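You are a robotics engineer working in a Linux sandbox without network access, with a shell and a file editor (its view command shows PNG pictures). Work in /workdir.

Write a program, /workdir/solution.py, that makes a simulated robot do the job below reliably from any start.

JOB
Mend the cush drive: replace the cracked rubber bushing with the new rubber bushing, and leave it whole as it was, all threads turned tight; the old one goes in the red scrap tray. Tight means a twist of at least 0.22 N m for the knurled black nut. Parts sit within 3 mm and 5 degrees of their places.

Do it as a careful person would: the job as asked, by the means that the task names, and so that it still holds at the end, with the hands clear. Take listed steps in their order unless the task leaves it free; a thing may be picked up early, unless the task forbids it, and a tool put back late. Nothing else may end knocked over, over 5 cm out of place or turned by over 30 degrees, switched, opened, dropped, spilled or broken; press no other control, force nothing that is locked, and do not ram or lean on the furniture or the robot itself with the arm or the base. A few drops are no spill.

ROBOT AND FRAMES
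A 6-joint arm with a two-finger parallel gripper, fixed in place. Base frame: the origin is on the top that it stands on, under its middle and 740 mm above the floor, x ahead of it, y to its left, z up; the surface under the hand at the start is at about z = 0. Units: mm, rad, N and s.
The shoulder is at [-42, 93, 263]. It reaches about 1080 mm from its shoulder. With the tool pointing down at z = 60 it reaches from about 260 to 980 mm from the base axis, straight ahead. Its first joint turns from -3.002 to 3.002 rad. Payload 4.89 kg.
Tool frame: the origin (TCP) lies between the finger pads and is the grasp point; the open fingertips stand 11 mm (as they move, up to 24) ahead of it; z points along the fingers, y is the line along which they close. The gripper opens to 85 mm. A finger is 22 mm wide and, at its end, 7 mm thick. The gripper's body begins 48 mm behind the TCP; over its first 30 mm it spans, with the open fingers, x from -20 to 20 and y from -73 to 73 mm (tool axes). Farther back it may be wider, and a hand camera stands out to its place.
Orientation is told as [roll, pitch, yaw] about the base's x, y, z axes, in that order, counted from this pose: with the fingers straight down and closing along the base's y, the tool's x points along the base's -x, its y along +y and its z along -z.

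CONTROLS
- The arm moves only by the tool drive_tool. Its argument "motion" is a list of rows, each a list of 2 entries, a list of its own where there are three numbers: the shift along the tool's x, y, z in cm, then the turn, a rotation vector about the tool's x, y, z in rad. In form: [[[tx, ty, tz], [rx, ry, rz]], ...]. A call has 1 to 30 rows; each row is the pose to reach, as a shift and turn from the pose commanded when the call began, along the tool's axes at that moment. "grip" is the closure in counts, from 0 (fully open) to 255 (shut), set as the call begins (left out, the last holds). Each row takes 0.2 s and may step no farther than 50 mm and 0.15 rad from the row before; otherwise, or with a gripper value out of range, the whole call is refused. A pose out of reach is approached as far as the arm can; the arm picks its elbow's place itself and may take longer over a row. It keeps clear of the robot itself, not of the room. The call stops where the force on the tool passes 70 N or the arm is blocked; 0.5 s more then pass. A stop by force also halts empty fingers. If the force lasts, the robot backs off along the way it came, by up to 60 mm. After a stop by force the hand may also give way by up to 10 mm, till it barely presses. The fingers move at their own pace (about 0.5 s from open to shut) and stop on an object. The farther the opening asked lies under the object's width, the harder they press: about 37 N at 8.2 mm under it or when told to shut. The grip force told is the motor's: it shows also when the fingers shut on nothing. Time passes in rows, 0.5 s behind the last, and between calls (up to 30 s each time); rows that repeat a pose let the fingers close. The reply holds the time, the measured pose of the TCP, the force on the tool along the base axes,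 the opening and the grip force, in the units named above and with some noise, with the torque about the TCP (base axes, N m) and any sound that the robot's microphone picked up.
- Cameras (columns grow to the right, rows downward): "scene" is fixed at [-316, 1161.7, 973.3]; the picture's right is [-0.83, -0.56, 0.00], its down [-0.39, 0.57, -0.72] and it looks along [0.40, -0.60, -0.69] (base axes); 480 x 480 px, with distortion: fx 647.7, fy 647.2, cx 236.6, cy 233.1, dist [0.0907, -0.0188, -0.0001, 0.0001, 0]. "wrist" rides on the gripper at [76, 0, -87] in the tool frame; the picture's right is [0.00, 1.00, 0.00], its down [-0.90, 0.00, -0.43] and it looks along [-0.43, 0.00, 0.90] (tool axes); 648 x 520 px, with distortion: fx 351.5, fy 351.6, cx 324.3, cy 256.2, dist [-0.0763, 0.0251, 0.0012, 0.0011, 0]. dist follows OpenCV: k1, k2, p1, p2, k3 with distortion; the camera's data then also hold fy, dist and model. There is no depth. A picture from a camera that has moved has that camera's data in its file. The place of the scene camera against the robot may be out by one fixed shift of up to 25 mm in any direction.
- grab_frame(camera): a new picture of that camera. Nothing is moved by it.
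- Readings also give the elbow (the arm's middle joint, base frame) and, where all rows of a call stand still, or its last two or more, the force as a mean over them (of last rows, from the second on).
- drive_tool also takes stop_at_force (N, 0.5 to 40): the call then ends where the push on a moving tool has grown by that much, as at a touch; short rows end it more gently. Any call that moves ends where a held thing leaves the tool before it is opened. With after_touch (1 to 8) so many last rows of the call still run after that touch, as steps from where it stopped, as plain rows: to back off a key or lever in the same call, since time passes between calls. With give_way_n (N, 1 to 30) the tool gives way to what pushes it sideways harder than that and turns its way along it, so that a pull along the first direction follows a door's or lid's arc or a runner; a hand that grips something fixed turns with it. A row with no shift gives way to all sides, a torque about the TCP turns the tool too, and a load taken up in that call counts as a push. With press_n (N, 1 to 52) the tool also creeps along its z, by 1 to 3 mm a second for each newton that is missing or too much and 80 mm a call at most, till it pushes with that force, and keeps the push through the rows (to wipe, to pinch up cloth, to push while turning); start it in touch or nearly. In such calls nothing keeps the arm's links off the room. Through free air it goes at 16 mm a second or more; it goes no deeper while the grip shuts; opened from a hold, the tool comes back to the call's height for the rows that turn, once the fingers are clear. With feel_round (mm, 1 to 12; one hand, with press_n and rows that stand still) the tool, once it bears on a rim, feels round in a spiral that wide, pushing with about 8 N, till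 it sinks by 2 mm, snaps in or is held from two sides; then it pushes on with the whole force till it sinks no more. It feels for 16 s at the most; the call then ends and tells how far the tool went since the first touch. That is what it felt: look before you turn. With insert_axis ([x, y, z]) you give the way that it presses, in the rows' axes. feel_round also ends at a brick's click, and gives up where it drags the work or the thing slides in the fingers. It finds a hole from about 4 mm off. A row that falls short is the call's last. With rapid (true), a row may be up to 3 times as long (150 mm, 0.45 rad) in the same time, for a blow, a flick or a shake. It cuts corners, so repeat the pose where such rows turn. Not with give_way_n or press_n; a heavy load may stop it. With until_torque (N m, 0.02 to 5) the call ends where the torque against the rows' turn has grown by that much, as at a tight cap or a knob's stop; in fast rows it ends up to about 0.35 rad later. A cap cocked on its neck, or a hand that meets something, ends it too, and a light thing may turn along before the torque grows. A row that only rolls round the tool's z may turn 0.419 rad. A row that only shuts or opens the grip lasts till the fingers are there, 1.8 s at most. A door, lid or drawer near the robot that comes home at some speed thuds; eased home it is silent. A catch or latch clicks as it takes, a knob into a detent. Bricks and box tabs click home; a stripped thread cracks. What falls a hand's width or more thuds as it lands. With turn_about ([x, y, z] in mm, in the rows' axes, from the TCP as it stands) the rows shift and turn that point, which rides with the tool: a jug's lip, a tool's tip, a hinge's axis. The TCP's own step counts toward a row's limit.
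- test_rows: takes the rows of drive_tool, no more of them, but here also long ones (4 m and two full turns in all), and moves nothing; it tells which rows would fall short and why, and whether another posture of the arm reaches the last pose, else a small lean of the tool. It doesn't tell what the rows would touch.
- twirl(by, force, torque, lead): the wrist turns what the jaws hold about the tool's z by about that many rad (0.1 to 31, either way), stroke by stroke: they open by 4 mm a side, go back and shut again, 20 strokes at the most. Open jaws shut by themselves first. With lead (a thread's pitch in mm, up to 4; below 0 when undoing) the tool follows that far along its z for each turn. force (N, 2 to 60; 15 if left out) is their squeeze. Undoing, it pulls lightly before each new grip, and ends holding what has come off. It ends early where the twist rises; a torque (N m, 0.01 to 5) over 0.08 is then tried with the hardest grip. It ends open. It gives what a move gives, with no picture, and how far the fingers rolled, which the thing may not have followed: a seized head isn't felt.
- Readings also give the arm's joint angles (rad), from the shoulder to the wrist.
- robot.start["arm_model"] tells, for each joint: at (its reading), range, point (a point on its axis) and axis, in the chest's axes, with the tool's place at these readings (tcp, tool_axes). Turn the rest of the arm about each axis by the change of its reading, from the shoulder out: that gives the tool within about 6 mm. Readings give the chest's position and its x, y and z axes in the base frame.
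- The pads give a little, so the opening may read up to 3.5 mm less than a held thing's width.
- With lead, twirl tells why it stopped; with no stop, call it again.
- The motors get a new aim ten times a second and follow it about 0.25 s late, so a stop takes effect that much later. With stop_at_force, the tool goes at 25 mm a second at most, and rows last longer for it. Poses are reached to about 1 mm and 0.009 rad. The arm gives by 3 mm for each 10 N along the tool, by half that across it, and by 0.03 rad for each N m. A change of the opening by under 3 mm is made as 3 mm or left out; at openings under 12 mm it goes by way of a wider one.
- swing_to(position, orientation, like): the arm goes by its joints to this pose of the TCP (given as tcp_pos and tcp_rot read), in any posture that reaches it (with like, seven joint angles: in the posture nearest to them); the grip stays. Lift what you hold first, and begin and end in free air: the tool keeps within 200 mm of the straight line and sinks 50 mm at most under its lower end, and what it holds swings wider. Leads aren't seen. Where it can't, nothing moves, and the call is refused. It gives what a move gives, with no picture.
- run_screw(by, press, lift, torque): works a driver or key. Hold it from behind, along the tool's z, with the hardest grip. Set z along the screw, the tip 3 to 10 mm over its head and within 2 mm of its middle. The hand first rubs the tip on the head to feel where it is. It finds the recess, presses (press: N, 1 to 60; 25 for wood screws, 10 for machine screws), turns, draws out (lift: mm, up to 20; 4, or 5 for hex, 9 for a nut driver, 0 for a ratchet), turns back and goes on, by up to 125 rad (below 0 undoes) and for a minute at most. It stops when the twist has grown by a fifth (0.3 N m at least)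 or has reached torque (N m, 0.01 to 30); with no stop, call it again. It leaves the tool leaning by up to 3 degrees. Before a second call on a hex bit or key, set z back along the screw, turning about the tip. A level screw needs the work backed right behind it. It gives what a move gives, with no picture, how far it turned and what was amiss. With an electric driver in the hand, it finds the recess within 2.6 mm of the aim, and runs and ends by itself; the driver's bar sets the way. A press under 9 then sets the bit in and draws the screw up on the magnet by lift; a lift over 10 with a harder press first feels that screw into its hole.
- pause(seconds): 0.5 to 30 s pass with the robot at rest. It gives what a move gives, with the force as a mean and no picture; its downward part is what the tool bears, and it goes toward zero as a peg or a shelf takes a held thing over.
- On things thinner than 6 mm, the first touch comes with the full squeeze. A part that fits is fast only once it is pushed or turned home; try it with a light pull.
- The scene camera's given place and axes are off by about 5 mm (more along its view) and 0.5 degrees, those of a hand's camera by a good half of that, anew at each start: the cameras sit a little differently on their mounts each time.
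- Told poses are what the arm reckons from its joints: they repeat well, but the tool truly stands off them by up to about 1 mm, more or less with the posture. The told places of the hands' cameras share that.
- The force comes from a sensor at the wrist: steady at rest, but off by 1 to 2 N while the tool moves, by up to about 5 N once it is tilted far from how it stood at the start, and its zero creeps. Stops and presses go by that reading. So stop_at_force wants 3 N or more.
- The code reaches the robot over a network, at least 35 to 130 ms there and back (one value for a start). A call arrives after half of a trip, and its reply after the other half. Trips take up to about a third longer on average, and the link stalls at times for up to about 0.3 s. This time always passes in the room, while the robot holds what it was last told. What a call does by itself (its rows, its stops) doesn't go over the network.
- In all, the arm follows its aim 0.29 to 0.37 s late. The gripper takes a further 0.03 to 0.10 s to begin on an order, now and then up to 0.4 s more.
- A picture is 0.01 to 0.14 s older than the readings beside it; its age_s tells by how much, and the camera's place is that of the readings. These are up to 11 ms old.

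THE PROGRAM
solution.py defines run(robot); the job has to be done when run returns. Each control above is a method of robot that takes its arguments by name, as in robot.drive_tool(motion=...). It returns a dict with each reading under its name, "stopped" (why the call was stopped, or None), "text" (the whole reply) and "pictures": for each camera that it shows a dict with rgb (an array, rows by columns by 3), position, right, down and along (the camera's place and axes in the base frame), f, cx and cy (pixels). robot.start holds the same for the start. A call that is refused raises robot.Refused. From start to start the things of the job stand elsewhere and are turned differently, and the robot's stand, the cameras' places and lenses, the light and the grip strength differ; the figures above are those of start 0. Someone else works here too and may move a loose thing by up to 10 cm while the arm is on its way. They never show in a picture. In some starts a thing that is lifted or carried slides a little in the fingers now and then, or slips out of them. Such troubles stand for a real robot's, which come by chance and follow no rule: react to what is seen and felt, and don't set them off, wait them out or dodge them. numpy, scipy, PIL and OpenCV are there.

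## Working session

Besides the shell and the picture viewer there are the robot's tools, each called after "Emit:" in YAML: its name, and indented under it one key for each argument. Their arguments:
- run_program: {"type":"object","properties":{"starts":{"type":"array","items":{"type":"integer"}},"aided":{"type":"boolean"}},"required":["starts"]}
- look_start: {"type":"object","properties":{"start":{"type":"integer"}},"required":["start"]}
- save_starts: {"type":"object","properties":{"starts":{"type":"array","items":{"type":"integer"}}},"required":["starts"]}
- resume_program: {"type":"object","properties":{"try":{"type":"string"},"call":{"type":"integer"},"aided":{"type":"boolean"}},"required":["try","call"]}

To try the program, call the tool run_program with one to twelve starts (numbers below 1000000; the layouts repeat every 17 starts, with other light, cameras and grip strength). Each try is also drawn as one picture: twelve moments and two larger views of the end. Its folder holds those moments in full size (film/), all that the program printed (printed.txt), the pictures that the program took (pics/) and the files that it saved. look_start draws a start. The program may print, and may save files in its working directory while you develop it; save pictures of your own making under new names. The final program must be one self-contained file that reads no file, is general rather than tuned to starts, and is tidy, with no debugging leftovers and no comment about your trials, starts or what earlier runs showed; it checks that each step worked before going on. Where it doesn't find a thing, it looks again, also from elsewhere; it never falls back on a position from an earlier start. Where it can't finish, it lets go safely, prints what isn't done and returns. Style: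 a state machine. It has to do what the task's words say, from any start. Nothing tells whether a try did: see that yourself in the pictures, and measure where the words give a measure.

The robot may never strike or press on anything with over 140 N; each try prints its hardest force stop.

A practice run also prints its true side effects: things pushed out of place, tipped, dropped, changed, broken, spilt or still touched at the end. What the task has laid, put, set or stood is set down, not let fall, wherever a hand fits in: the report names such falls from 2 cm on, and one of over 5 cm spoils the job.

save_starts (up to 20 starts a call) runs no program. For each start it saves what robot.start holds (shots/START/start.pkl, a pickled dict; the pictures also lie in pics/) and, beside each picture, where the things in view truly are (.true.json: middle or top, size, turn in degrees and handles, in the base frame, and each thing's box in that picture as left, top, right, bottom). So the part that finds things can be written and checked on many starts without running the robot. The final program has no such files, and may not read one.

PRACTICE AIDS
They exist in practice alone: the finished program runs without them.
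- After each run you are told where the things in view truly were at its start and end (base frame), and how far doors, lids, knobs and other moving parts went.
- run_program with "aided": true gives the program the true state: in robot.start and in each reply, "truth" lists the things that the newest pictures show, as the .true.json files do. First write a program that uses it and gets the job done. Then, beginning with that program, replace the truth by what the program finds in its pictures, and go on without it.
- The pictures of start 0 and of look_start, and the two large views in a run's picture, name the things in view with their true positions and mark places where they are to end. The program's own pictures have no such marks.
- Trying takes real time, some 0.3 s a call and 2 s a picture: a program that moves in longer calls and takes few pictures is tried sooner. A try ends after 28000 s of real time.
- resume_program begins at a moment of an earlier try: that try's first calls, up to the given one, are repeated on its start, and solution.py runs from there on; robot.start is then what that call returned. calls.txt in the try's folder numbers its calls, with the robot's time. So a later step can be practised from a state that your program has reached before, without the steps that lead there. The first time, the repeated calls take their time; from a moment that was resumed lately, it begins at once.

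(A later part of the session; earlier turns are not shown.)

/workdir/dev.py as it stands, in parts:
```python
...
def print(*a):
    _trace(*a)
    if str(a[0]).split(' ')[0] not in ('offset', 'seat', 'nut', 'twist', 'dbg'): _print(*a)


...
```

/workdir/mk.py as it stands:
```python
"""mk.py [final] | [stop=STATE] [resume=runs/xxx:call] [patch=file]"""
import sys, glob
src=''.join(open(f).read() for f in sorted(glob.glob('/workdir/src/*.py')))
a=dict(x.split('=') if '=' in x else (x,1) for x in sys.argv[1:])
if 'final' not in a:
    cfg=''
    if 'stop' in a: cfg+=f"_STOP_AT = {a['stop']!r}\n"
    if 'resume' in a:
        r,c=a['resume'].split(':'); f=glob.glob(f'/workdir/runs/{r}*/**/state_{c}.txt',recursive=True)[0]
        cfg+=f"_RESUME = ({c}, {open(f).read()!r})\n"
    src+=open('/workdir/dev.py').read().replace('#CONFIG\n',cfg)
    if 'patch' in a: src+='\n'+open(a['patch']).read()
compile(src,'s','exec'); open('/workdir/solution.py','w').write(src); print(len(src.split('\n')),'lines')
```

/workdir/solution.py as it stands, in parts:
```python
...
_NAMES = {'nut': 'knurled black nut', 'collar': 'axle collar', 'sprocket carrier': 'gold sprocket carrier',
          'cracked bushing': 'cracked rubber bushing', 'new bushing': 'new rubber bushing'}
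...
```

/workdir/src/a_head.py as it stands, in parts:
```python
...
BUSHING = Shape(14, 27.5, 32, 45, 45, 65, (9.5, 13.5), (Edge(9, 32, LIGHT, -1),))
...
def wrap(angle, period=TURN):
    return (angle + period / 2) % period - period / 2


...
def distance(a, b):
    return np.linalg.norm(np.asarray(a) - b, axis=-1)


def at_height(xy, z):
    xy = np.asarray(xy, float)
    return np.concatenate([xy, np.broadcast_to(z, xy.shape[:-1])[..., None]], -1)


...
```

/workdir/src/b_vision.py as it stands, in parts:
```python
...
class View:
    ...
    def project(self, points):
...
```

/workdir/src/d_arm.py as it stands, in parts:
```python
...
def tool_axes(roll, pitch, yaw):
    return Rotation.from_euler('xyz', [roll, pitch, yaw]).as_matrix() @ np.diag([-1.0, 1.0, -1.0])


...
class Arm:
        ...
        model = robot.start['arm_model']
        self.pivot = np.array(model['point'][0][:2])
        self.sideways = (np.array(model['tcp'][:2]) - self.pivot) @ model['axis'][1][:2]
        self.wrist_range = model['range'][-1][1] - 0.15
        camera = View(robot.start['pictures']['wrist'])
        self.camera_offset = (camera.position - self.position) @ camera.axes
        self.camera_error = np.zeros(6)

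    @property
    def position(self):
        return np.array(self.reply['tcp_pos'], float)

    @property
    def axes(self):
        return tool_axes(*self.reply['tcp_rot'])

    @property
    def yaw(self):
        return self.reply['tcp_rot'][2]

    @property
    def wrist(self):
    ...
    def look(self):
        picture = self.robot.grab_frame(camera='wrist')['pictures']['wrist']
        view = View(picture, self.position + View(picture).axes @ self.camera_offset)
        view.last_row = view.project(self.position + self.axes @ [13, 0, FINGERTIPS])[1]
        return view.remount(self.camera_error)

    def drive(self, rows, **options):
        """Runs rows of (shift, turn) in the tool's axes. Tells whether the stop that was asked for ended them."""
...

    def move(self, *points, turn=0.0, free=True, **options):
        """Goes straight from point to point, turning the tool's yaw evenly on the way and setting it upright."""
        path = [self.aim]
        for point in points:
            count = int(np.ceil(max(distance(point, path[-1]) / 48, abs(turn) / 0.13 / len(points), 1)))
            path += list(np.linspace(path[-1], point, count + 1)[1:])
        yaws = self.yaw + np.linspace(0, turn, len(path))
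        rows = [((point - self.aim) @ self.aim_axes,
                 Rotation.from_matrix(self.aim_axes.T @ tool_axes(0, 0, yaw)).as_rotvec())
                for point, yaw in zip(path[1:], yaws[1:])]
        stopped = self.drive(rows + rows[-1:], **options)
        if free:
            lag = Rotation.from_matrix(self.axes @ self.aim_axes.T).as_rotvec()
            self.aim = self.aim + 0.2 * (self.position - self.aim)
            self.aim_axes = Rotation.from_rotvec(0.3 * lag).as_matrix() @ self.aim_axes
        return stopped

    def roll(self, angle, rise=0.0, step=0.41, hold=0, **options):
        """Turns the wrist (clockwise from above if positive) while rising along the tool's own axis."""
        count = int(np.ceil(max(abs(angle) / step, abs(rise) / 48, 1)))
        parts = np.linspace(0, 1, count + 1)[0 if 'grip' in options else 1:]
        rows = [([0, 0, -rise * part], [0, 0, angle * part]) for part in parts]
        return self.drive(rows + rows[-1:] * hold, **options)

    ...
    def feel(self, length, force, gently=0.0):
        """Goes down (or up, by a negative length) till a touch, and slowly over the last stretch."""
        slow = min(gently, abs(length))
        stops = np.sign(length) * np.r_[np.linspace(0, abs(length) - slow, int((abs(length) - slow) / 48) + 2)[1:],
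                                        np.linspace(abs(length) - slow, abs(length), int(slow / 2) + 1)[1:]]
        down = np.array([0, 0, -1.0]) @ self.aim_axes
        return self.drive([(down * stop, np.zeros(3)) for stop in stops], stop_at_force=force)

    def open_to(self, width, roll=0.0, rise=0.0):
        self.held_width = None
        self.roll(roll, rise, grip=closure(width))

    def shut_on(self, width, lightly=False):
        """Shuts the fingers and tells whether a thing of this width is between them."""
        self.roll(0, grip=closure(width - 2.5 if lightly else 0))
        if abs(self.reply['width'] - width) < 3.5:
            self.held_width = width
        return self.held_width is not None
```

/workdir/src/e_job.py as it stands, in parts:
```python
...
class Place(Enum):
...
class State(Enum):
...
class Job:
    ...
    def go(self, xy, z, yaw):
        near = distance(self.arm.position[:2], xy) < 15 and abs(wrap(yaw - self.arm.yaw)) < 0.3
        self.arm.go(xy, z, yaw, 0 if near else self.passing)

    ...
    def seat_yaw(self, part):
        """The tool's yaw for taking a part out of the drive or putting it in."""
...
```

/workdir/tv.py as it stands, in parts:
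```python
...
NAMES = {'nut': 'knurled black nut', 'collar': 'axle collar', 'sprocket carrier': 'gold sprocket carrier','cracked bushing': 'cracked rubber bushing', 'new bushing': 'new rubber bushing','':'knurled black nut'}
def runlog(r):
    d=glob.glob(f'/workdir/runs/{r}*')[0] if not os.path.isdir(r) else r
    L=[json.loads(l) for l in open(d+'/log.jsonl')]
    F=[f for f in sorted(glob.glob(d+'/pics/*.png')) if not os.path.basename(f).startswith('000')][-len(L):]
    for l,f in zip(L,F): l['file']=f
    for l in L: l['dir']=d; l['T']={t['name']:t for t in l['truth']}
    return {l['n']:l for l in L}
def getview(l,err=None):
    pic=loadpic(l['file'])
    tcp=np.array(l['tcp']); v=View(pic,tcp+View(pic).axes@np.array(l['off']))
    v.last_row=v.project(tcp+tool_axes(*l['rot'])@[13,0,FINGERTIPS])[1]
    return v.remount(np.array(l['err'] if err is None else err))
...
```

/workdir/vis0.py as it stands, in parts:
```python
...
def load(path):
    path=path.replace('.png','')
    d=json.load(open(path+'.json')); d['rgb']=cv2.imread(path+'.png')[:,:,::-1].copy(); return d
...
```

```bash
cd /workdir && python3 - <<'E'
import json
N={'nut': 'knurled black nut', 'collar': 'axle collar', 'sprocket carrier': 'gold sprocket carrier','cracked bushing': 'cracked rubber bushing', 'new bushing': 'new rubber bushing','':''}
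def show(s,a,b,name=None):
    print('--',s)
    for l in map(json.loads,open(f'runs/018_start{s}/moves.jsonl')):
        if a<=l['n']<=b: print(l['n'],l['state'],l['tcp'],l['w'],l['truth'].get(name or N[l['part']]))
show(9,122,127);show(11,43,46);show(12,76,84);show(13,57,63);show(13,100,103);show(13,112,116,'new rubber bushing');show(7,95,103);show(1,111,119);show(17,110,118)
E
grep -h -i -E "sound|thud" runs/018_start*/trace.txt | cut -c1-50,130-400 | head; grep -A7 "== FIT new" runs/018_start15/trace.txt | cut -c1-150;  grep -A9 "offset" runs/018_start15/trace.txt | cut -c1-150 | tail -7
```

```text
-- 9
122 PICK_UP [382.9, -190.3, 56.7] 44.0 [[383.0, -190.0, 21.0], -45.0, 0]
123 FIT [382.8, -190.7, 204.3] 0.0 [[383.0, -191.0, 21.0], -45.0, 0]
124 RECOVER [383.1, -190.7, 204.2] 58.8 [[383.0, -191.0, 21.0], -45.0, 0]
125 RECOVER [383.1, -190.8, 260.1] 58.8 [[383.0, -191.0, 21.0], -45.0, 0]
126 SEARCH [383.1, -190.7, 259.8] 58.8 [[383.0, -191.0, 21.0], -45.0, 0]
127 SEARCH [383.1, -190.5, 250.2] 58.8 [[383.0, -191.0, 21.0], -45.0, 0]
-- 11
43 UNSCREW [599.6, 94.7, 165.1] 33.2 [[600.0, 95.0, 147.0], -95.0, 0]
44 PARK [599.6, 94.9, 239.6] 0.0 [[600.0, 95.0, 133.0], -101.0, 0]
45 RECOVER [599.6, 94.9, 239.4] 47.6 [[600.0, 95.0, 133.0], -101.0, 0]
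46 RECOVER [599.8, 94.8, 259.7] 47.6 [[600.0, 95.0, 133.0], -101.0, 0]
-- 12
76 PARK [490.3, -356.5, 217.0] 44.0 [[491.0, -357.0, 181.0], 135.0, 0]
77 PARK [614.3, -513.6, 215.6] 0.0 [[674.0, -725.0, 70.0], -143.0, 100]
78 RECOVER [614.4, -513.5, 215.4] 58.5 [[653.0, -847.0, 21.0], 111.0, 0]
79 RECOVER [614.2, -513.3, 259.7] 58.5 [[653.0, -847.0, 21.0], 111.0, 0]
80 SEARCH [614.1, -513.2, 259.9] 58.5 [[653.0, -847.0, 21.0], 111.0, 0]
81 SEARCH [614.3, -513.3, 249.7] 58.5 [[653.0, -847.0, 21.0], 111.0, 0]
83 SEARCH [614.1, -513.5, 249.6] 58.5 [[653.0, -847.0, 21.0], 111.0, 0]
-- 13
57 PARK [154.9, 600.6, 240.2] 25.2 [[155.0, 600.0, 223.0], -90.0, 0]
58 PARK [50.3, 748.4, 239.9] 0.0 [[91.0, 760.0, 10.0], 10.0, 177]
59 RECOVER [50.3, 748.4, 239.7] 40.0 None
60 RECOVER [50.4, 748.2, 260.2] 40.0 None
61 SEARCH [50.5, 748.2, 260.0] 40.0 None
62 SEARCH [50.7, 748.2, 250.0] 40.0 None
-- 13
100 TAKE_OUT [125.4, 570.4, 90.2] 26.6 [[125.0, 570.0, 61.0], -90.0, 0]
101 TAKE_OUT [125.6, 570.3, 113.0] 0.0 [[125.0, 570.0, 61.0], -90.0, 0]
102 RECOVER [125.6, 570.3, 113.0] 40.7 [[125.0, 570.0, 61.0], -90.0, 0]
103 RECOVER [125.4, 570.2, 259.7] 40.7 [[125.0, 570.0, 61.0], -90.0, 0]
-- 13
112 PICK_UP [290.3, 696.7, 44.8] 27.8 [[291.0, 697.0, 16.0], -148.0, 0]
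113 SCRAP [291.2, 696.1, 246.6] 0.0 [[279.0, 672.0, 14.0], 156.0, 90]
114 RECOVER [291.3, 696.1, 246.6] 41.1 [[279.0, 672.0, 14.0], 156.0, 90]
115 RECOVER [291.1, 695.9, 260.2] 41.1 [[279.0, 672.0, 14.0], 156.0, 90]
116 SEARCH [291.1, 696.0, 260.0] 41.1 [[279.0, 672.0, 14.0], 156.0, 90]
-- 7
95 SCRAP [281.7, -199.9, 183.9] 39.2 [[281.0, -201.0, 20.0], 135.0, 0]
96 PICK_UP [281.7, -199.9, 183.8] 42.4 [[525.0, -417.0, 16.0], -74.0, 0]
97 PICK_UP [282.0, -199.8, 184.4] 42.4 [[525.0, -417.0, 16.0], -74.0, 0]
98 PICK_UP [526.1, -417.5, 115.8] 42.4 [[525.0, -417.0, 16.0], -74.0, 0]
100 PICK_UP [524.4, -417.4, 61.6] 42.4 [[482.0, -460.0, 16.0], -70.0, 0]
101 PICK_UP [524.6, -417.7, 44.9] 42.4 [[466.0, -477.0, 16.0], -69.0, 0]
102 PICK_UP [524.5, -417.7, 44.8] 0.0 [[466.0, -477.0, 16.0], -69.0, 0]
103 GIVE_UP [524.7, -417.0, 339.4] 0.0 [[466.0, -477.0, 16.0], -69.0, 0]
-- 1
112 PICK_UP [533.6, -357.0, 208.9] 58.4 [[378.0, -194.0, 21.0], -45.0, 0]
113 PICK_UP [533.6, -357.0, 208.9] 58.4 [[378.0, -194.0, 21.0], -45.0, 0]
114 PICK_UP [377.8, -194.1, 177.4] 58.4 [[378.0, -194.0, 21.0], -45.0, 0]
116 PICK_UP [378.5, -193.6, 72.4] 58.4 [[329.0, -215.0, 21.0], -42.0, 0]
117 PICK_UP [378.5, -193.5, 56.4] 58.4 [[329.0, -215.0, 21.0], -42.0, 0]
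118 PICK_UP [378.2, -193.5, 58.7] 0.0 [[332.0, -219.0, 21.0], -42.0, 0]
119 GIVE_UP [378.5, -193.8, 152.1] 0.0 [[332.0, -219.0, 21.0], -42.0, 0]
-- 17
111 PICK_UP [125.2, 570.6, 208.6] 58.4 [[191.0, 796.0, 21.0], -90.0, 0]
112 PICK_UP [125.2, 570.6, 208.5] 58.4 [[191.0, 796.0, 21.0], -90.0, 0]
113 PICK_UP [191.5, 796.0, 176.5] 58.4 [[191.0, 796.0, 21.0], -90.0, 0]
115 PICK_UP [191.6, 796.3, 71.7] 58.4 [[263.0, 780.0, 21.0], -93.0, 0]
116 PICK_UP [191.6, 796.7, 56.7] 58.4 [[263.0, 780.0, 21.0], -93.0, 0]
117 PICK_UP [192.7, 797.0, 59.1] 0.0 [[250.0, 781.0, 21.0], -93.0, 0]
118 GIVE_UP [191.1, 796.4, 340.1] 0.0 [[250.0, 781.0, 21.0], -93.0, 0]
  77 t150.3 10r  p[614.3,-513.6,215.6] r[0.002,0.0t the tool; the commanded pose is now the measured one ['heard: thud']
  58 t115.2 5r  p[50.3,748.4,239.9] r[0.005,0.002,he tool; the commanded pose is now the measured one ['heard: thud']
== FIT new bushing (after call 102)
  103 t185.5 5r  p[732.2,-217.0,204.9] r[-0.005,0.0,-1.181] q0.7 F[-0.2,0.0,-0.5] T0.01 w28.0  
  104 t188.2 10r  p[526.6,-279.6,125.9] r[0.005,0.002,-1.573] q0.8 F[0.1,-0.2,-0.5] T0.01 w28.0  
  105 PIC ([527.0, -279.0, 97.0], -122.0, 0)
offset [-0.3 -0.2]
  106 t189.5 2r  p[526.5,-279.7,115.7] r[0.004,0.002,-1.573] q0.8 F[0.4,-0.7,-0.4] T0.02 w28.0  
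  107 t190.9 7r {'stop_at_force': 6} p[527.0,-279.6,108.3] r[0.004,0.0,-1.573] q0.8 F[-0.2,-1.6,-0.3] T-0.02 w28.0 TOUCH 
  108 t203.4 3r {'press_n': 12,'feel_round': 4} p[527.1,-286.2,102.4] r[-0.012,0.014,-1.585] q0.8 F[-0.56,-2.16,7.61] T0.0 w28.0 stopped in row 3: it 
  108 t203.4 3r {'press_n': 12,'feel_round': 4} p[527.1,-286.2,102.4] r[-0.012,0.014,-1.585] q0.8 F[-0.56,-2.16,7.61] T0.0 w28.0 stopped in row 3: it 
  109 t204.4 7r {'stop_at_force': 6} p[527.1,-286.2,102.4] r[-0.012,0.014,-1.585] q0.8 F[0.3,-0.8,0.6] T-0.01 w28.0 TOUCH 
  110 t211.8 3r {'press_n': 12,'feel_round': 4} p[527.0,-286.7,102.0] r[-0.005,0.024,-1.547] q0.7 F[-0.34,0.71,7.32] T0.01 w27.7 stopped in row 3: it 
  111 t212.8 7r {'stop_at_force': 6} p[527.0,-286.7,101.9] r[-0.006,0.024,-1.548] q0.7 F[0.3,0.2,0.8] T-0.01 w27.7 TOUCH 
  112 t218.8 3r {'press_n': 12,'feel_round': 4} p[527.6,-287.2,100.9] r[-0.023,0.031,-1.545] q0.7 F[-1.14,0.65,7.5] T0.01 w27.7 stopped in row 3: it s
  113 t219.8 7r {'stop_at_force': 6} p[527.5,-287.2,100.9] r[-0.021,0.03,-1.545] q0.7 F[0.0,0.3,0.6] T0.01 w27.7 TOUCH 
FIT: the new bushing does not go home
```

```bash
cd /workdir && cat mont.py; python3 - <<'E'
from tv import *
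def crop(l,name,half=45,s=4,g=.7):
    v=getview(l); c=v.project(np.array(l['T'][name]['centre'])).round().astype(int)
    im=cv2.copyMakeBorder(v.rgb[...,::-1],200,200,200,200,0)[c[1]+200-half:c[1]+200+half,c[0]+200-half:c[0]+200+half]
    return cv2.resize((255*(im/255.)**g).astype(np.uint8),None,fx=s,fy=s,interpolation=cv2.INTER_CUBIC)
ims=[]
L=runlog('runs/018_start13')
for n,l in L.items():
    if n>113 and 'new rubber bushing' in l['T'] and len(ims)<4: ims.append(crop(l,'new rubber bushing',40,4))
L=runlog('runs/018_start11')
for n,l in L.items():
    if n>44 and 'knurled black nut' in l['T'] and len(ims)<6: ims.append(crop(l,'knurled black nut',40,4))
L=runlog('runs/018_start8')
for n,l in L.items():
    if l['state'] in('PICK_UP',) and l['part'] in('nut','collar','new bushing'): ims.append(crop(l,NAMES[l['part']],53,3))
for n,l in L.items():
    if l['state'] in('FIT',) and l['part'] in('nut','new bushing'): ims.append(crop(l,NAMES[l['part']],80,2))
ims=[cv2.resize(i,(320,320)) for i in ims[:12]]
ims+= [ims[0]*0]*(12-len(ims))
cv2.imwrite('view/a.png',np.vstack([np.hstack(ims[i:i+4]) for i in (0,4,8)]))
d=pickle.load(open('shots/10/start.pkl','rb')); m=d['arm_model']
for k in m: print(k,np.round(m[k],3).tolist() if not isinstance(m[k],str) else m[k])
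E
```

```text
import sys, cv2, numpy as np
def mont(files,out,n=2,scale=1.0,crop=None,gamma=1.0):
    L=[]
    for f in files:
        im=cv2.imread(f) if isinstance(f,str) else f
        if crop: im=im[crop[1]:crop[3],crop[0]:crop[2]]
        if gamma!=1: im=(255*(im/255.)**gamma).astype(np.uint8)
        im=cv2.resize(im,None,fx=scale,fy=scale,interpolation=cv2.INTER_CUBIC)
        if isinstance(f,str): cv2.putText(im,'/'.join(f.split('/')[-3::2]),(3,14),0,0.45,(0,255,0),1)
        L.append(im)
    H=max(i.shape[0] for i in L);W=max(i.shape[1] for i in L)
    L=[cv2.copyMakeBorder(i,0,H-i.shape[0],0,W-i.shape[1],0) for i in L]
    while len(L)%n: L.append(np.zeros_like(L[0]))
    cv2.imwrite(out,np.vstack([np.hstack(L[i:i+n]) for i in range(0,len(L),n)]))
if __name__=='__main__':
    import argparse
    p=argparse.ArgumentParser();p.add_argument('files',nargs='+');p.add_argument('-o',default='view/m.png');p.add_argument('-n',type=int,default=2);p.add_argument('-s',type=float,default=1);p.add_argument('-c',type=int,nargs=4);p.add_argument('-g',type=float,default=1)
    a=p.parse_args();mont(a.files,a.o,a.n,a.s,a.c,a.g)
at [0.257, -0.295, 0.0, 2.089, 1.792, 1.57, 0.257]
range [[-2.967, 2.967], [-1.658, 1.955], [0.0, 0.0], [0.035, 2.862], [-1.152, 4.765], [-2.967, 2.967], [-3.054, 3.054]]
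point [[60.0, 0.0, 0.0], [24.9, 133.5, 0.0], [24.9, 133.5, 0.0], [-61.4, -24.7, 406.6], [308.3, 72.6, 320.1], [276.0, 195.4, 320.1], [372.6, 220.9, 220.0]]
axis [[0.0, 0.0, 1.0], [-0.254, 0.967, 0.0], [0.0, 0.0, 0.0], [-0.254, 0.967, 0.0], [0.254, -0.967, 0.0], [-0.967, -0.254, 0.001], [-0.001, 0.0, -1.0]]Traceback (most recent call last):
  File "<stdin>", line 22, in <module>
    return _wrapfunc(a, 'round', decimals=decimals, out=out)
    return _wrapit(obj, method, *args, **kwds)
    result = getattr(arr, method)(*args, **kwds)
numpy._core._exceptions._UFuncOutputCastingError: Cannot cast ufunc 'multiply' output from dtype('float64') to dtype('bool') with casting rule 'same_kind'
```

View /workdir/view/a.png

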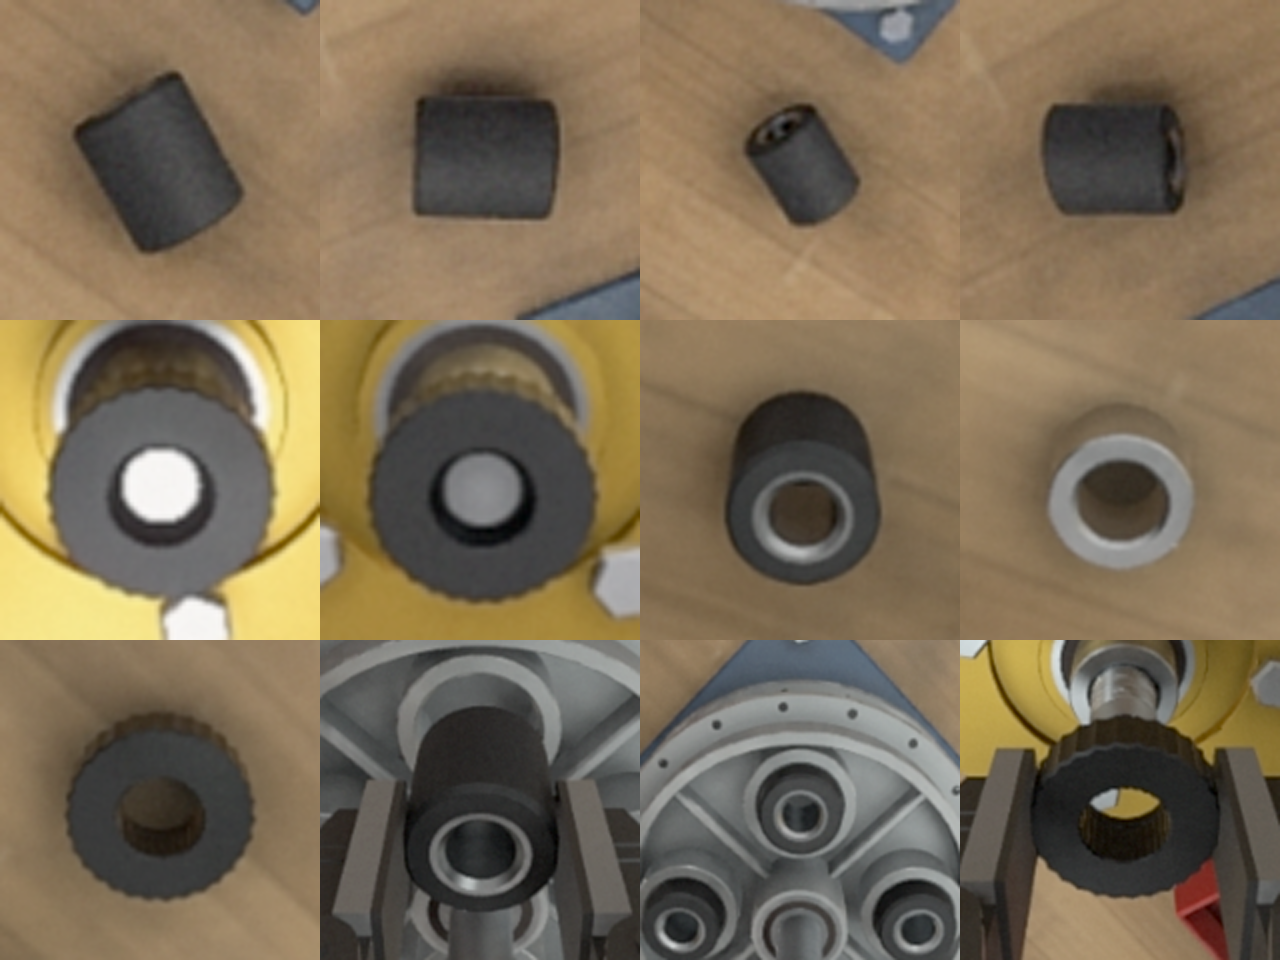

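```bash
cd /workdir && cat > /tmp/p1.py <<'E'
def _fit(self):
    arm, part = self.arm, self.part
    seat = self.pocket
    def rel():
        t=[t for t in arm.reply['truth'] if t['name']=='new rubber bushing'][0]
        return (np.array(t['centre'])-[*seat,16]).round(1).tolist(), t['tilt']
    arm.look()
    for off in [(0,0),(0,-1),(0,1),(1,0),(-1,0),(0,-2),(0,2),(2,0),(-2,0),(3,0)]:
        arm.move(at_height(seat+off, 65+self.hang+6))
        p0=arm.position[:2]-seat
        arm.feel(32, 6, gently=12)
        a=f'{off} at{p0} foot{arm.position[2]-self.hang:.1f} F{arm.force}'
        if arm.position[2]-self.hang>48:
            arm.roll(0, hold=5, press_n=12)
            a+=f' press: foot{arm.position[2]-self.hang:.1f} F{arm.force} d{arm.position[:2]-seat} {rel()}'
        print(a)
        arm.aim[:2]=arm.position[:2] if False else arm.aim[:2]
        arm.roll(0, 65+self.hang+6-arm.aim[2], hold=1)
    return State.DONE
Job.fit=_fit
E
python3 mk.py resume=018_start15:102 patch=/tmp/p1.py
```

```text
1199 lines
```

Emit:
resume_program:
  try: "018_start15"
  call: 102
  aided: true

```text
start 15: the program ran to its end; ended at 256 s after 47 calls; force stops 0; side effects: none; picture: runs/019_start15/film.png
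truly, at the start (base frame, mm): new rubber bushing middle [733.0, -216.0, 16.0], turned -100.0 degrees; black rubber bushing middle [569.0, -322.0, 61.0], turned 135.0 degrees; gold sprocket carrier middle [527.0, -322.0, 78.0], turned 135.0 degrees; axle collar middle [527.0, -322.0, 108.0], turned 135.0 degrees; knurled black nut middle [527.0, -322.0, 124.0], turned 135.0 degrees; red scrap tray inside top [389.0, -163.0, 4.0], turned 135.0 degrees; leaflet middle [241.0, -437.0, 133.0], turned 128.0 degrees
truly, at the end (base frame, mm): new rubber bushing middle [548.0, -152.0, 14.0], turned -77.0 degrees; black rubber bushing middle [485.0, -322.0, 61.0], turned 135.0 degrees; black rubber bushing middle [527.0, -364.0, 61.0], turned 135.0 degrees; black rubber bushing middle [569.0, -322.0, 61.0], turned 135.0 degrees; gold sprocket carrier middle [647.0, -478.0, 21.0], turned 135.0 degrees; axle collar middle [707.0, -343.0, 9.0], turned 112.0 degrees; knurled black nut middle [612.0, -181.0, 7.0], turned -137.0 degrees; cracked rubber bushing middle [388.0, -165.0, 20.0], turned 135.0 degrees; red scrap tray inside top [389.0, -163.0, 4.0], turned 135.0 degrees; leaflet middle [241.0, -437.0, 133.0], turned 128.0 degrees
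FIT: the part slipped out of the fingers
SEARCH: the new bushing was not found
Not done: the new bushing is not in the drive.
Not done: the sprocket carrier is not in the drive.
Not done: the collar is not in the drive.
Not done: the nut is not in the drive.
```

```bash
cd /workdir && head -14 runs/019_start15/trace.txt | cut -c1-170; grep -E "^axle" runs/018_start15/trace.txt
```

```text
== FIT new bushing (after call 102)
  103 PIC ([733.0, -216.0, 16.0], -100.0, 0)
  104 t185.7 6r  p[527.0,-279.9,115.5] r[0.002,-0.001,-1.182] q0.4 F[0.4,0.2,-0.1] T-0.01 w0.0 stopped in row 6: the held thing left the tool; the commanded pose is now t
FIT: the part slipped out of the fingers
== RECOVER new bushing (after call 104)
  105 t186.9 2r {'grip': 131} p[527.1,-279.8,115.5] r[0.0,-0.003,-1.182] q0.4 F[0.34,0.08,-0.2] T0.0 w40.9  
  106 t188.6 5r  p[526.6,-279.0,259.9] r[0.0,-0.003,-1.182] q0.4 F[0.1,-0.5,-0.6] T0.02 w41.2  
== SEARCH new bushing (after call 106)
  107 t190.5 6r  p[526.6,-279.1,259.4] r[0.002,0.005,3.0] q2.5 F[0.0,-0.7,-0.1] T0.01 w41.2  
  108 t191.6 2r  p[526.4,-278.6,249.7] r[0.001,0.005,3.004] q2.5 F[0.0,-0.4,-0.2] T0.0 w40.9  
  109 PIC ([548.0, -152.0, 14.0], -77.0, 90)
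  110 t195.1 7r  p[526.2,-278.4,249.5] r[0.002,0.0,-1.18] q0.4 F[-0.6,-0.4,0.1] T0.0 w41.2  
  111 PIC ([548.0, -152.0, 14.0], -77.0, 90)
  112 t197.9 3r  p[526.1,-278.3,340.4] r[0.002,0.0,-1.182] q0.4 F[-0.1,0.1,0.1] T-0.01 w40.9  
axle [526.84, -321.51] yaw 44.81 cam [ 2.4  0.7 -0.3] [-2.3  8.3  2.3] tray [ 388.8 -162.5] new [ 734.6 -216.1] spot [ 646.8 -477.5]
```

```bash
cd /workdir && sed -i 's/^    arm.look()$/    self.go(seat, 65+self.hang+16, self.seat_yaw(part)); arm.look()/' /tmp/p1.py && python3 mk.py resume=018_start15:102 patch=/tmp/p1.py
```

```text
1199 lines
```

Emit:
resume_program:
  try: "018_start15"
  call: 102
  aided: true

```text
start 15: the program ran to its end; ended at 241 s after 43 calls; force stops 0; side effects: cd bush0 is still touched; picture: runs/020_start15/film.png
truly, at the start (base frame, mm): new rubber bushing middle [733.0, -216.0, 16.0], turned -100.0 degrees; black rubber bushing middle [569.0, -322.0, 61.0], turned 135.0 degrees; gold sprocket carrier middle [527.0, -322.0, 78.0], turned 135.0 degrees; axle collar middle [527.0, -322.0, 108.0], turned 135.0 degrees; knurled black nut middle [527.0, -322.0, 124.0], turned 135.0 degrees; red scrap tray inside top [389.0, -163.0, 4.0], turned 135.0 degrees; leaflet middle [241.0, -437.0, 133.0], turned 128.0 degrees
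truly, at the end (base frame, mm): new rubber bushing middle [530.0, -276.0, 89.0], turned -137.0 degrees; black rubber bushing middle [485.0, -322.0, 61.0], turned 135.0 degrees; black rubber bushing middle [527.0, -364.0, 61.0], turned 135.0 degrees; black rubber bushing middle [569.0, -322.0, 61.0], turned 135.0 degrees; gold sprocket carrier middle [647.0, -478.0, 21.0], turned 135.0 degrees; axle collar middle [707.0, -343.0, 9.0], turned 112.0 degrees; knurled black nut middle [608.0, -186.0, 7.0], turned -141.0 degrees; cracked rubber bushing middle [388.0, -165.0, 20.0], turned 135.0 degrees; red scrap tray inside top [389.0, -163.0, 4.0], turned 135.0 degrees; red scrap tray middle [389.0, -163.0, 15.0], turned 135.0 degrees; small yellow marked gear middle [520.0, 11.0, 9.0], turned 130.0 degrees; blue brake shoes box middle [831.0, -329.0, 16.0], turned 137.0 degrees; leaflet middle [241.0, -437.0, 133.0], turned 128.0 degrees
(0, 0) at[-0.3 -0.7] foot62.3 F[-0.4 -1.3  0.5] press: foot61.8 F[-3.5 -3.   9.8] d[-0.5 -1.8] ([0.0, -0.9, 62.0], 5)
(0, -1) at[ 0.6 -1.2] foot61.7 F[-0.1 -0.5  0.2] press: foot61.2 F[-3.9 -1.8 10.2] d[-0.6 -2.2] ([0.0, -0.9, 62.0], 6)
(0, 1) at[0.  0.9] foot62.3 F[-0.3  0.1 -0.2] press: foot61.6 F[-3.  -0.7 10.3] d[ 0.2 -1. ] ([1.0, 1.1, 64.0], 14)
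(1, 0) at[ 0.6 -0.2] foot61.9 F[ 0.1 -0.4  0.4] press: foot61.8 F[-3.3 -1.  10.8] d[ 0.8 -0.7] ([1.0, 2.1, 64.0], 15)
(-1, 0) at[-0.4 -0.5] foot61.4 F[ 0.3 -0.5 -0.1] press: foot60.7 F[-0.1 -0.6 10.1] d[-0.1 -0.9] ([0.0, 2.1, 64.0], 18)
(0, -2) at[-0.3 -2. ] foot59.8 F[-0.2 -0.8  0.7] press: foot59.7 F[-3.3 -1.1 10.4] d[-0.4 -2.7] ([0.0, 0.1, 63.0], 20)
(0, 2) at[-0.4  1.7] foot61.3 F[ 0.3 -0.4  0.5] press: foot61.3 F[-2.8 -0.2 10.3] d[-0.3  1.7] ([0.0, 5.1, 64.0], 21)
(2, 0) at[2.9 0.4] foot62.0 F[-0.3  0.   0.2] press: foot61.9 F[-3.1  1.8 11.1] d[2.4 0.1] ([3.0, 3.1, 65.0], 21)
(-2, 0) at[-1.5 -0.2] foot61.2 F[ 0.8 -0.5 -0.3] press: foot60.4 F[ 0.9 -0.7 10.2] d[-1.  -0.9] ([-1.0, 2.1, 64.0], 22)
(3, 0) at[2.6 0.7] foot61.8 F[ 0.1 -0.6  0.7] press: foot61.7 F[-3.   1.1 11. ] d[ 2.7 -0.3] ([3.0, 3.1, 66.0], 23)
```

```bash
cd /workdir && grep "== PICK_UP new" runs/018_start15/trace.txt; cat > /tmp/p1.py <<'E'
object.__setattr__(BUSHING,'grip',33)
def _fit(self):
    arm, part = self.arm, self.part
    seat = self.pocket
    def rel():
        t=[t for t in arm.reply['truth'] if t['name']=='new rubber bushing'][0]
        return t['tilt']
    self.go(seat, 65+self.hang+16, self.seat_yaw(part)); arm.look()
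    for off in [(0,0),(0,-1),(0,1),(1,0),(-1,0),(-1,-1),(0,-2),(0,2),(2,0),(-2,0),(0,-3)]:
        arm.move(at_height(seat+off, 65+self.hang+5))
        p0=arm.position[:2]-seat
        arm.feel(14, 4, gently=14)
        a=f'{off} at{p0} foot{arm.position[2]-self.hang:.1f} F{arm.force}'
        for k in range(2):
          if arm.position[2]-self.hang>58:
            arm.drive([(np.zeros(3),[0,0,x]) for x in (0,.15,.3,.15,0,-.15,-.3,-.15,0)], press_n=6+3*k)
            a+=f' | tw foot{arm.position[2]-self.hang:.1f} F{arm.force} d{arm.position[:2]-seat} {rel()}'
        print(a)
        arm.roll(0, 65+self.hang+5-arm.aim[2], hold=1)
    return State.DONE
Job.fit=_fit
E
python3 mk.py resume=018_start15:$(grep "== PICK_UP new" runs/018_start15/trace.txt | grep -o '[0-9]*' | tail -1) patch=/tmp/p1.py
```

```text
== PICK_UP new bushing (after call 96)
1200 lines
```

Emit:
resume_program:
  try: "018_start15"
  call: 96
  aided: true

```text
start 15: the program ran to its end; ended at 265 s after 55 calls; force stops 0; side effects: cd bush0 is still touched; picture: runs/021_start15/film.png
truly, at the start (base frame, mm): new rubber bushing middle [733.0, -216.0, 16.0], turned -100.0 degrees; black rubber bushing middle [569.0, -322.0, 61.0], turned 135.0 degrees; gold sprocket carrier middle [527.0, -322.0, 78.0], turned 135.0 degrees; axle collar middle [527.0, -322.0, 108.0], turned 135.0 degrees; knurled black nut middle [527.0, -322.0, 124.0], turned 135.0 degrees; red scrap tray inside top [389.0, -163.0, 4.0], turned 135.0 degrees; leaflet middle [241.0, -437.0, 133.0], turned 128.0 degrees
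truly, at the end (base frame, mm): new rubber bushing middle [527.0, -282.0, 85.0], turned -133.0 degrees; black rubber bushing middle [485.0, -322.0, 61.0], turned 135.0 degrees; black rubber bushing middle [527.0, -364.0, 61.0], turned 135.0 degrees; black rubber bushing middle [569.0, -322.0, 61.0], turned 135.0 degrees; gold sprocket carrier middle [647.0, -478.0, 21.0], turned 135.0 degrees; axle collar middle [707.0, -343.0, 9.0], turned 112.0 degrees; knurled black nut middle [608.0, -186.0, 7.0], turned -141.0 degrees; cracked rubber bushing middle [388.0, -165.0, 20.0], turned 135.0 degrees; red scrap tray inside top [389.0, -163.0, 4.0], turned 135.0 degrees; red scrap tray middle [389.0, -163.0, 15.0], turned 135.0 degrees; small yellow marked gear middle [520.0, 11.0, 9.0], turned 130.0 degrees; leaflet middle [241.0, -437.0, 133.0], turned 128.0 degrees; blue brake shoes box middle [831.0, -329.0, 16.0], turned 137.0 degrees
(0, 0) at[ 0.1 -0.2] foot63.0 F[ 0.1 -1.2 -0.2] | tw foot55.9 F[-2.8 -1.2  5.4] d[ 0.  -0.7] 0
(0, -1) at[ 0.5 -1.1] foot63.3 F[ 0.3  0.1 -0.3] | tw foot55.9 F[-1.5  1.3  5.8] d[ 0.  -1.3] 0
(0, 1) at[-0.1  1. ] foot63.8 F[-0.3 -1.1  0.2] | tw foot56.7 F[-0.9 -4.  -0.4] d[-0.5 -0.9] 0
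(1, 0) at[ 0.8 -0. ] foot63.5 F[0.1 0.4 0.4] | tw foot56.1 F[-4.2 -2.6  1.2] d[ 0.2 -0.8] 1
(-1, 0) at[-1.  -0.4] foot55.9 F[ 0.2 -0.3 -0.5]
(-1, -1) at[-0.8 -1.7] foot62.7 F[ 0.4 -0.6 -0.3] | tw foot55.8 F[-0.6  0.7  5.5] d[-0.5 -1.3] 1
(0, -2) at[-0.3 -1.7] foot63.5 F[ 0.5  0.2 -0.3] | tw foot55.8 F[-1.   1.1  5.5] d[-0.2 -1.8] 0
(0, 2) at[-0.2  1.4] foot64.6 F[ 0.3 -0.2 -0.1] | tw foot63.2 F[-4.  -4.4  6.2] d[-0.5  0.1] 0 | tw foot55.8 F[-3.5 -3.6  7.5] d[-0.4  0.2] 1
(2, 0) at[1.9 0.3] foot64.3 F[-0.5  0.2  0.2] | tw foot63.1 F[-5.6  0.   5.5] d[ 0.8 -0.2] 1 | tw foot56.1 F[-8.4 -0.3  6.2] d[ 0.1 -0.4] 1
(-2, 0) at[-1.6 -0.2] foot62.8 F[ 2.9 -0.6 -1.7] | tw foot55.9 F[ 1.2 -2.8  4.3] d[-1.1 -1.4] 1
(0, -3) at[-0.7 -2.9] foot63.9 F[0.4 0.3 0.4] | tw foot63.1 F[0.6 3.7 2.8] d[ 0.5 -2. ] 0 | tw foot55.9 F[1.  5.9 6.4] d[ 0.  -1.7] 0
```

```bash
cd /workdir && python3 - <<'E'
s=open('src/d_arm.py').read()
a=s.index('    def move(self'); b=s.index('    def roll(self')
s=s[:a]+'''    def move(self, *points, turn=0.0, lean=0.0, **options):
        """Goes straight from point to point, evenly turning the tool's yaw and leaning it (camera up if positive)."""
        swing = np.hypot(turn, lean - self.lean)
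        path = [self.aim]
        for point in points:
            count = int(np.ceil(max(distance(point, path[-1]) / 48, swing / 0.13 / len(points), 1)))
            path += list(np.linspace(path[-1], point, count + 1)[1:])
        attitudes = np.linspace([0, self.lean, self.yaw], [0, lean, self.yaw + turn], len(path))
        rows = [((point - self.aim) @ self.aim_axes,
                 Rotation.from_matrix(self.aim_axes.T @ tool_axes(*attitude)).as_rotvec())
                for point, attitude in zip(path[1:], attitudes[1:])]
        self.drive(rows + rows[-1:], **options)
        lag = Rotation.from_matrix(self.axes @ self.aim_axes.T).as_rotvec()
        self.aim = self.aim + 0.2 * (self.position - self.aim)
        self.aim_axes = Rotation.from_rotvec(0.3 * lag).as_matrix() @ self.aim_axes

'''+s[b:]
s=s.replace('''    @property
    def wrist(self):''','''    @property
    def lean(self):
        return self.reply['tcp_rot'][1]

    @property
    def wrist(self):''')
open('src/d_arm.py','w').write(s)
E
grep -E "== TAKE_OUT spro" runs/018_start8/trace.txt; python3 - <<'E'
import json
L=[json.loads(l) for l in open('/workdir/runs/018_start8/moves.jsonl')]
print([(l['n'],l['tcp']) for l in L if l['state']=='PARK' and l['tcp'][2]<60][::2])
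E
cat > /tmp/p2.py <<'E'
def T(self,part):
    t=[t for t in self.arm.reply.get('truth',[]) if t['name']==_NAMES[part.name]]
    return (np.array(t[0]['centre']),t[0]['yaw'],t[0]['tilt']) if t else None
def shots(self,part,xy,yaw):
    arm=self.arm
    for z,dy in ((105,0),(105,0.8),(105,-1.5),(250,0.5)):
        arm.go(xy,z,yaw+dy); arm.look()
    arm.roll(0); print(part.name,'now',T(self,part))
def tip(self,part,centre,yaw,l0,l1,low):
    arm=self.arm
    arm.open_to(part.opening+4)
    self.go(centre[:2],120,yaw)
    ax=tool_axes(0,l0,yaw)[:,2]; tcp=centre-ax*(22-6); tcp[2]=max(tcp[2],26.5)
    arm.move(tcp+[0,0,45],turn=wrap(yaw-arm.yaw),lean=l0); arm.look()
    print('touch',arm.feel(45,6),arm.shut_on(part.shape.width),arm.reply['width'])
    rel=(centre-arm.position)@arm.axes
    arm.move(arm.position+[0,0,30],lean=l0)
    arm.move(at_height(centre[:2],low+25)-tool_axes(0,l1,yaw)@rel,lean=l1)
    print('down',arm.feel(40,5,gently=24),arm.position,T(self,part),arm.force)
    arm.open_to(part.opening+4); arm.move(arm.position+[0,0,70],lean=l1); arm.move(at_height(centre[:2],120))
def _take(self):
    arm=self.arm
    for part in (self.nut,self.collar):
        self.moves.insert(0,(part,Place.DRIVE))
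        out=part.xy-self.axle; away=np.arctan2(out[1],out[0]); rad=np.arctan2(*(part.xy-arm.pivot)[::-1])
        yaws=rad+np.array([1.3,-1.3]); yaw=yaws[np.argmax(np.cos(yaws-away))]
        print(part.name,part.xy,'away',away,'yaw',yaw)
        self.go(part.xy,200,yaw); arm.look()
        tip(self,part,at_height(part.xy,part.shape.height/2),yaw,-0.42,1.12,part.shape.radius)
        arm.look(); arm.roll(0); c=T(self,part)[0]
        shots(self,part,c[:2],yaw)
        if T(self,part)[2] in range(80,100):
            tip(self,part,T(self,part)[0],yaw,-0.35,0.79,13)
            arm.look(); arm.roll(0); c=T(self,part)[0]
            shots(self,part,c[:2],yaw)
        part.xy=c[:2]
        self.moves.pop(0)
    self.moves=[(self.collar,Place.DRIVE),(self.nut,Place.DRIVE)]
    return State.NEXT_MOVE
Job.take_out=_take
E
```

```text
== TAKE_OUT sprocket carrier (after call 64)
[(49, [500.8, -221.6, 25.3]), (62, [424.7, -165.6, 26.6]), (76, [532.3, -521.6, 56.2])]
```

```bash
cd /workdir && sed -i 's/^        yaws=rad.*$/        yaw=-0.45 if part is self.nut else 0.35/' /tmp/p2.py && python3 mk.py resume=018_start8:64 patch=/tmp/p2.py
```

```text
1222 lines
```

Emit:
resume_program:
  try: "018_start8"
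  call: 64
  aided: true

```text
start 8: the program ran to its end; ended at 249 s after 92 calls; force stops 0; side effects: none; picture: runs/022_start8/film.png
truly, at the start (base frame, mm): new rubber bushing middle [257.0, -360.0, 16.0], turned -82.0 degrees; black rubber bushing middle [463.0, -357.0, 61.0], turned 135.0 degrees; gold sprocket carrier middle [421.0, -357.0, 78.0], turned 135.0 degrees; axle collar middle [421.0, -357.0, 108.0], turned 135.0 degrees; knurled black nut middle [421.0, -357.0, 124.0], turned 135.0 degrees; red scrap tray inside top [283.0, -198.0, 4.0], turned 135.0 degrees; small yellow marked gear middle [414.0, -25.0, 9.0], turned 130.0 degrees
truly, at the end (base frame, mm): 
touch False True 33.6
down True [ 517.9 -229.9   23.7] (array([ 501., -221.,   17.]), 68.0, 88) [ 0.6  2.  -0.8]
touch False True 32.9
down True [ 503.7 -243.9   24.3] (array([ 493., -238.,   13.]), -72.0, 155) [-0.5  1.7 -0.5]
collar [ 424.7 -165.6] away 1.549617442415627 yaw 0.35
touch False True 25.9
down True [ 440.5 -159.7   20.2] (array([ 425., -165.,   14.]), 111.0, 88) [ 1.8 -0.7 -0.5]
collar now (array([ 423., -159.,   13.]), 110.0, 90)
touch False True 25.6
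down True [ 433.2 -155.    24.7] (array([ 422., -159.,   14.]), 117.0, 155) [ 0.9 -0.7  1. ]
Traceback (most recent call last):
  File "solution.py", line 1144, in run
    job.run(state)
    ~~~~~~~^^^^^^^
  File "solution.py", line 655, in run
    state = getattr(self, state.name.lower())()
  File "solution.py", line 1138, in wrapped
    out = f()
  File "solution.py", line 1215, in _take
    arm.look(); arm.roll(0); c=T(self,part)[0]
                               ~~~~~~~~~~~~^^^
TypeError: 'NoneType' object is not subscriptable
```

```bash
cd /workdir && grep -E "PIC|now" runs/022_start8/trace.txt | cut -c1-60 | tr '\n' ';'; cat >> tv.py <<'E'
def crop(l,c3,half=45,size=240,g=.7,img=None):
    v=getview(l); c=v.project(np.array(c3,float)).round().astype(int); c=np.clip(c,-100,700)
    im=cv2.copyMakeBorder(v.rgb[...,::-1] if img is None else img(v),300,300,300,300,0)[c[1]+300-half:c[1]+300+half,c[0]+300-half:c[0]+300+half]
    return cv2.resize((255*(im/255.)**g).astype(np.uint8),(size,size),interpolation=cv2.INTER_CUBIC)
def sheet(ims,n,out='view/a.png'):
    ims=list(ims); ims+=[ims[0]*0]*(-len(ims)%n); cv2.imwrite(out,np.vstack([np.hstack(ims[i:i+n]) for i in range(0,len(ims),n)]))
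E
python3 - <<'E'
from tv import *
L=runlog('022'); ims=[]
for n,l in L.items():
    t=l['T'].get(NAMES[l['part']])
    ims.append(crop(l,t['centre'] if t else [*l['tcp'][:2],10],60 if l['tcp'][2]<150 else 35,210))
sheet(ims,6)
E
```

```text
  68 PIC ([501.0, -221.0, 7.0], 130.0, 0);  72 PIC ([501.0, -221.0, 7.0], 130.0, 0);  81 PIC ([493.0, -239.0, 17.0], -116.0, 90);  84 PIC ([493.0, -239.0, 17.0], -116.0, 90);  86 PIC ([493.0, -239.0, 17.0], -116.0, 90);  88 PIC ([493.0, -239.0, 17.0], -116.0, 90);  91 PIC ([493.0, -239.0, 17.0], -116.0, 90);nut now (array([ 493., -239.,   17.]), -116.0, 90);  96 PIC ([493.0, -239.0, 17.0], -116.0, 90);  105 PIC ([494.0, -239.0, 7.0], -70.0, 180);  108 PIC ([494.0, -239.0, 7.0], -70.0, 180);  110 PIC ([494.0, -239.0, 7.0], -70.0, 180);  112 PIC ([494.0, -239.0, 7.0], -70.0, 180);  115 PIC ([494.0, -239.0, 7.0], -70.0, 180);nut now (array([ 494., -239.,    7.]), -70.0, 180);  118 PIC ([425.0, -165.0, 9.0], 135.0, 0);  122 PIC ([425.0, -165.0, 9.0], 135.0, 0);  131 PIC ([423.0, -159.0, 13.0], 110.0, 90);  134 PIC ([423.0, -159.0, 13.0], 110.0, 90);  136 PIC ([423.0, -159.0, 13.0], 110.0, 90);  138 PIC ([423.0, -159.0, 13.0], 110.0, 90);  141 PIC ([423.0, -159.0, 13.0], 110.0, 90);collar now (array([ 423., -159.,   13.]), 110.0, 90);  146 PIC ([423.0, -159.0, 13.0], 110.0, 90);  155 PIC;
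```

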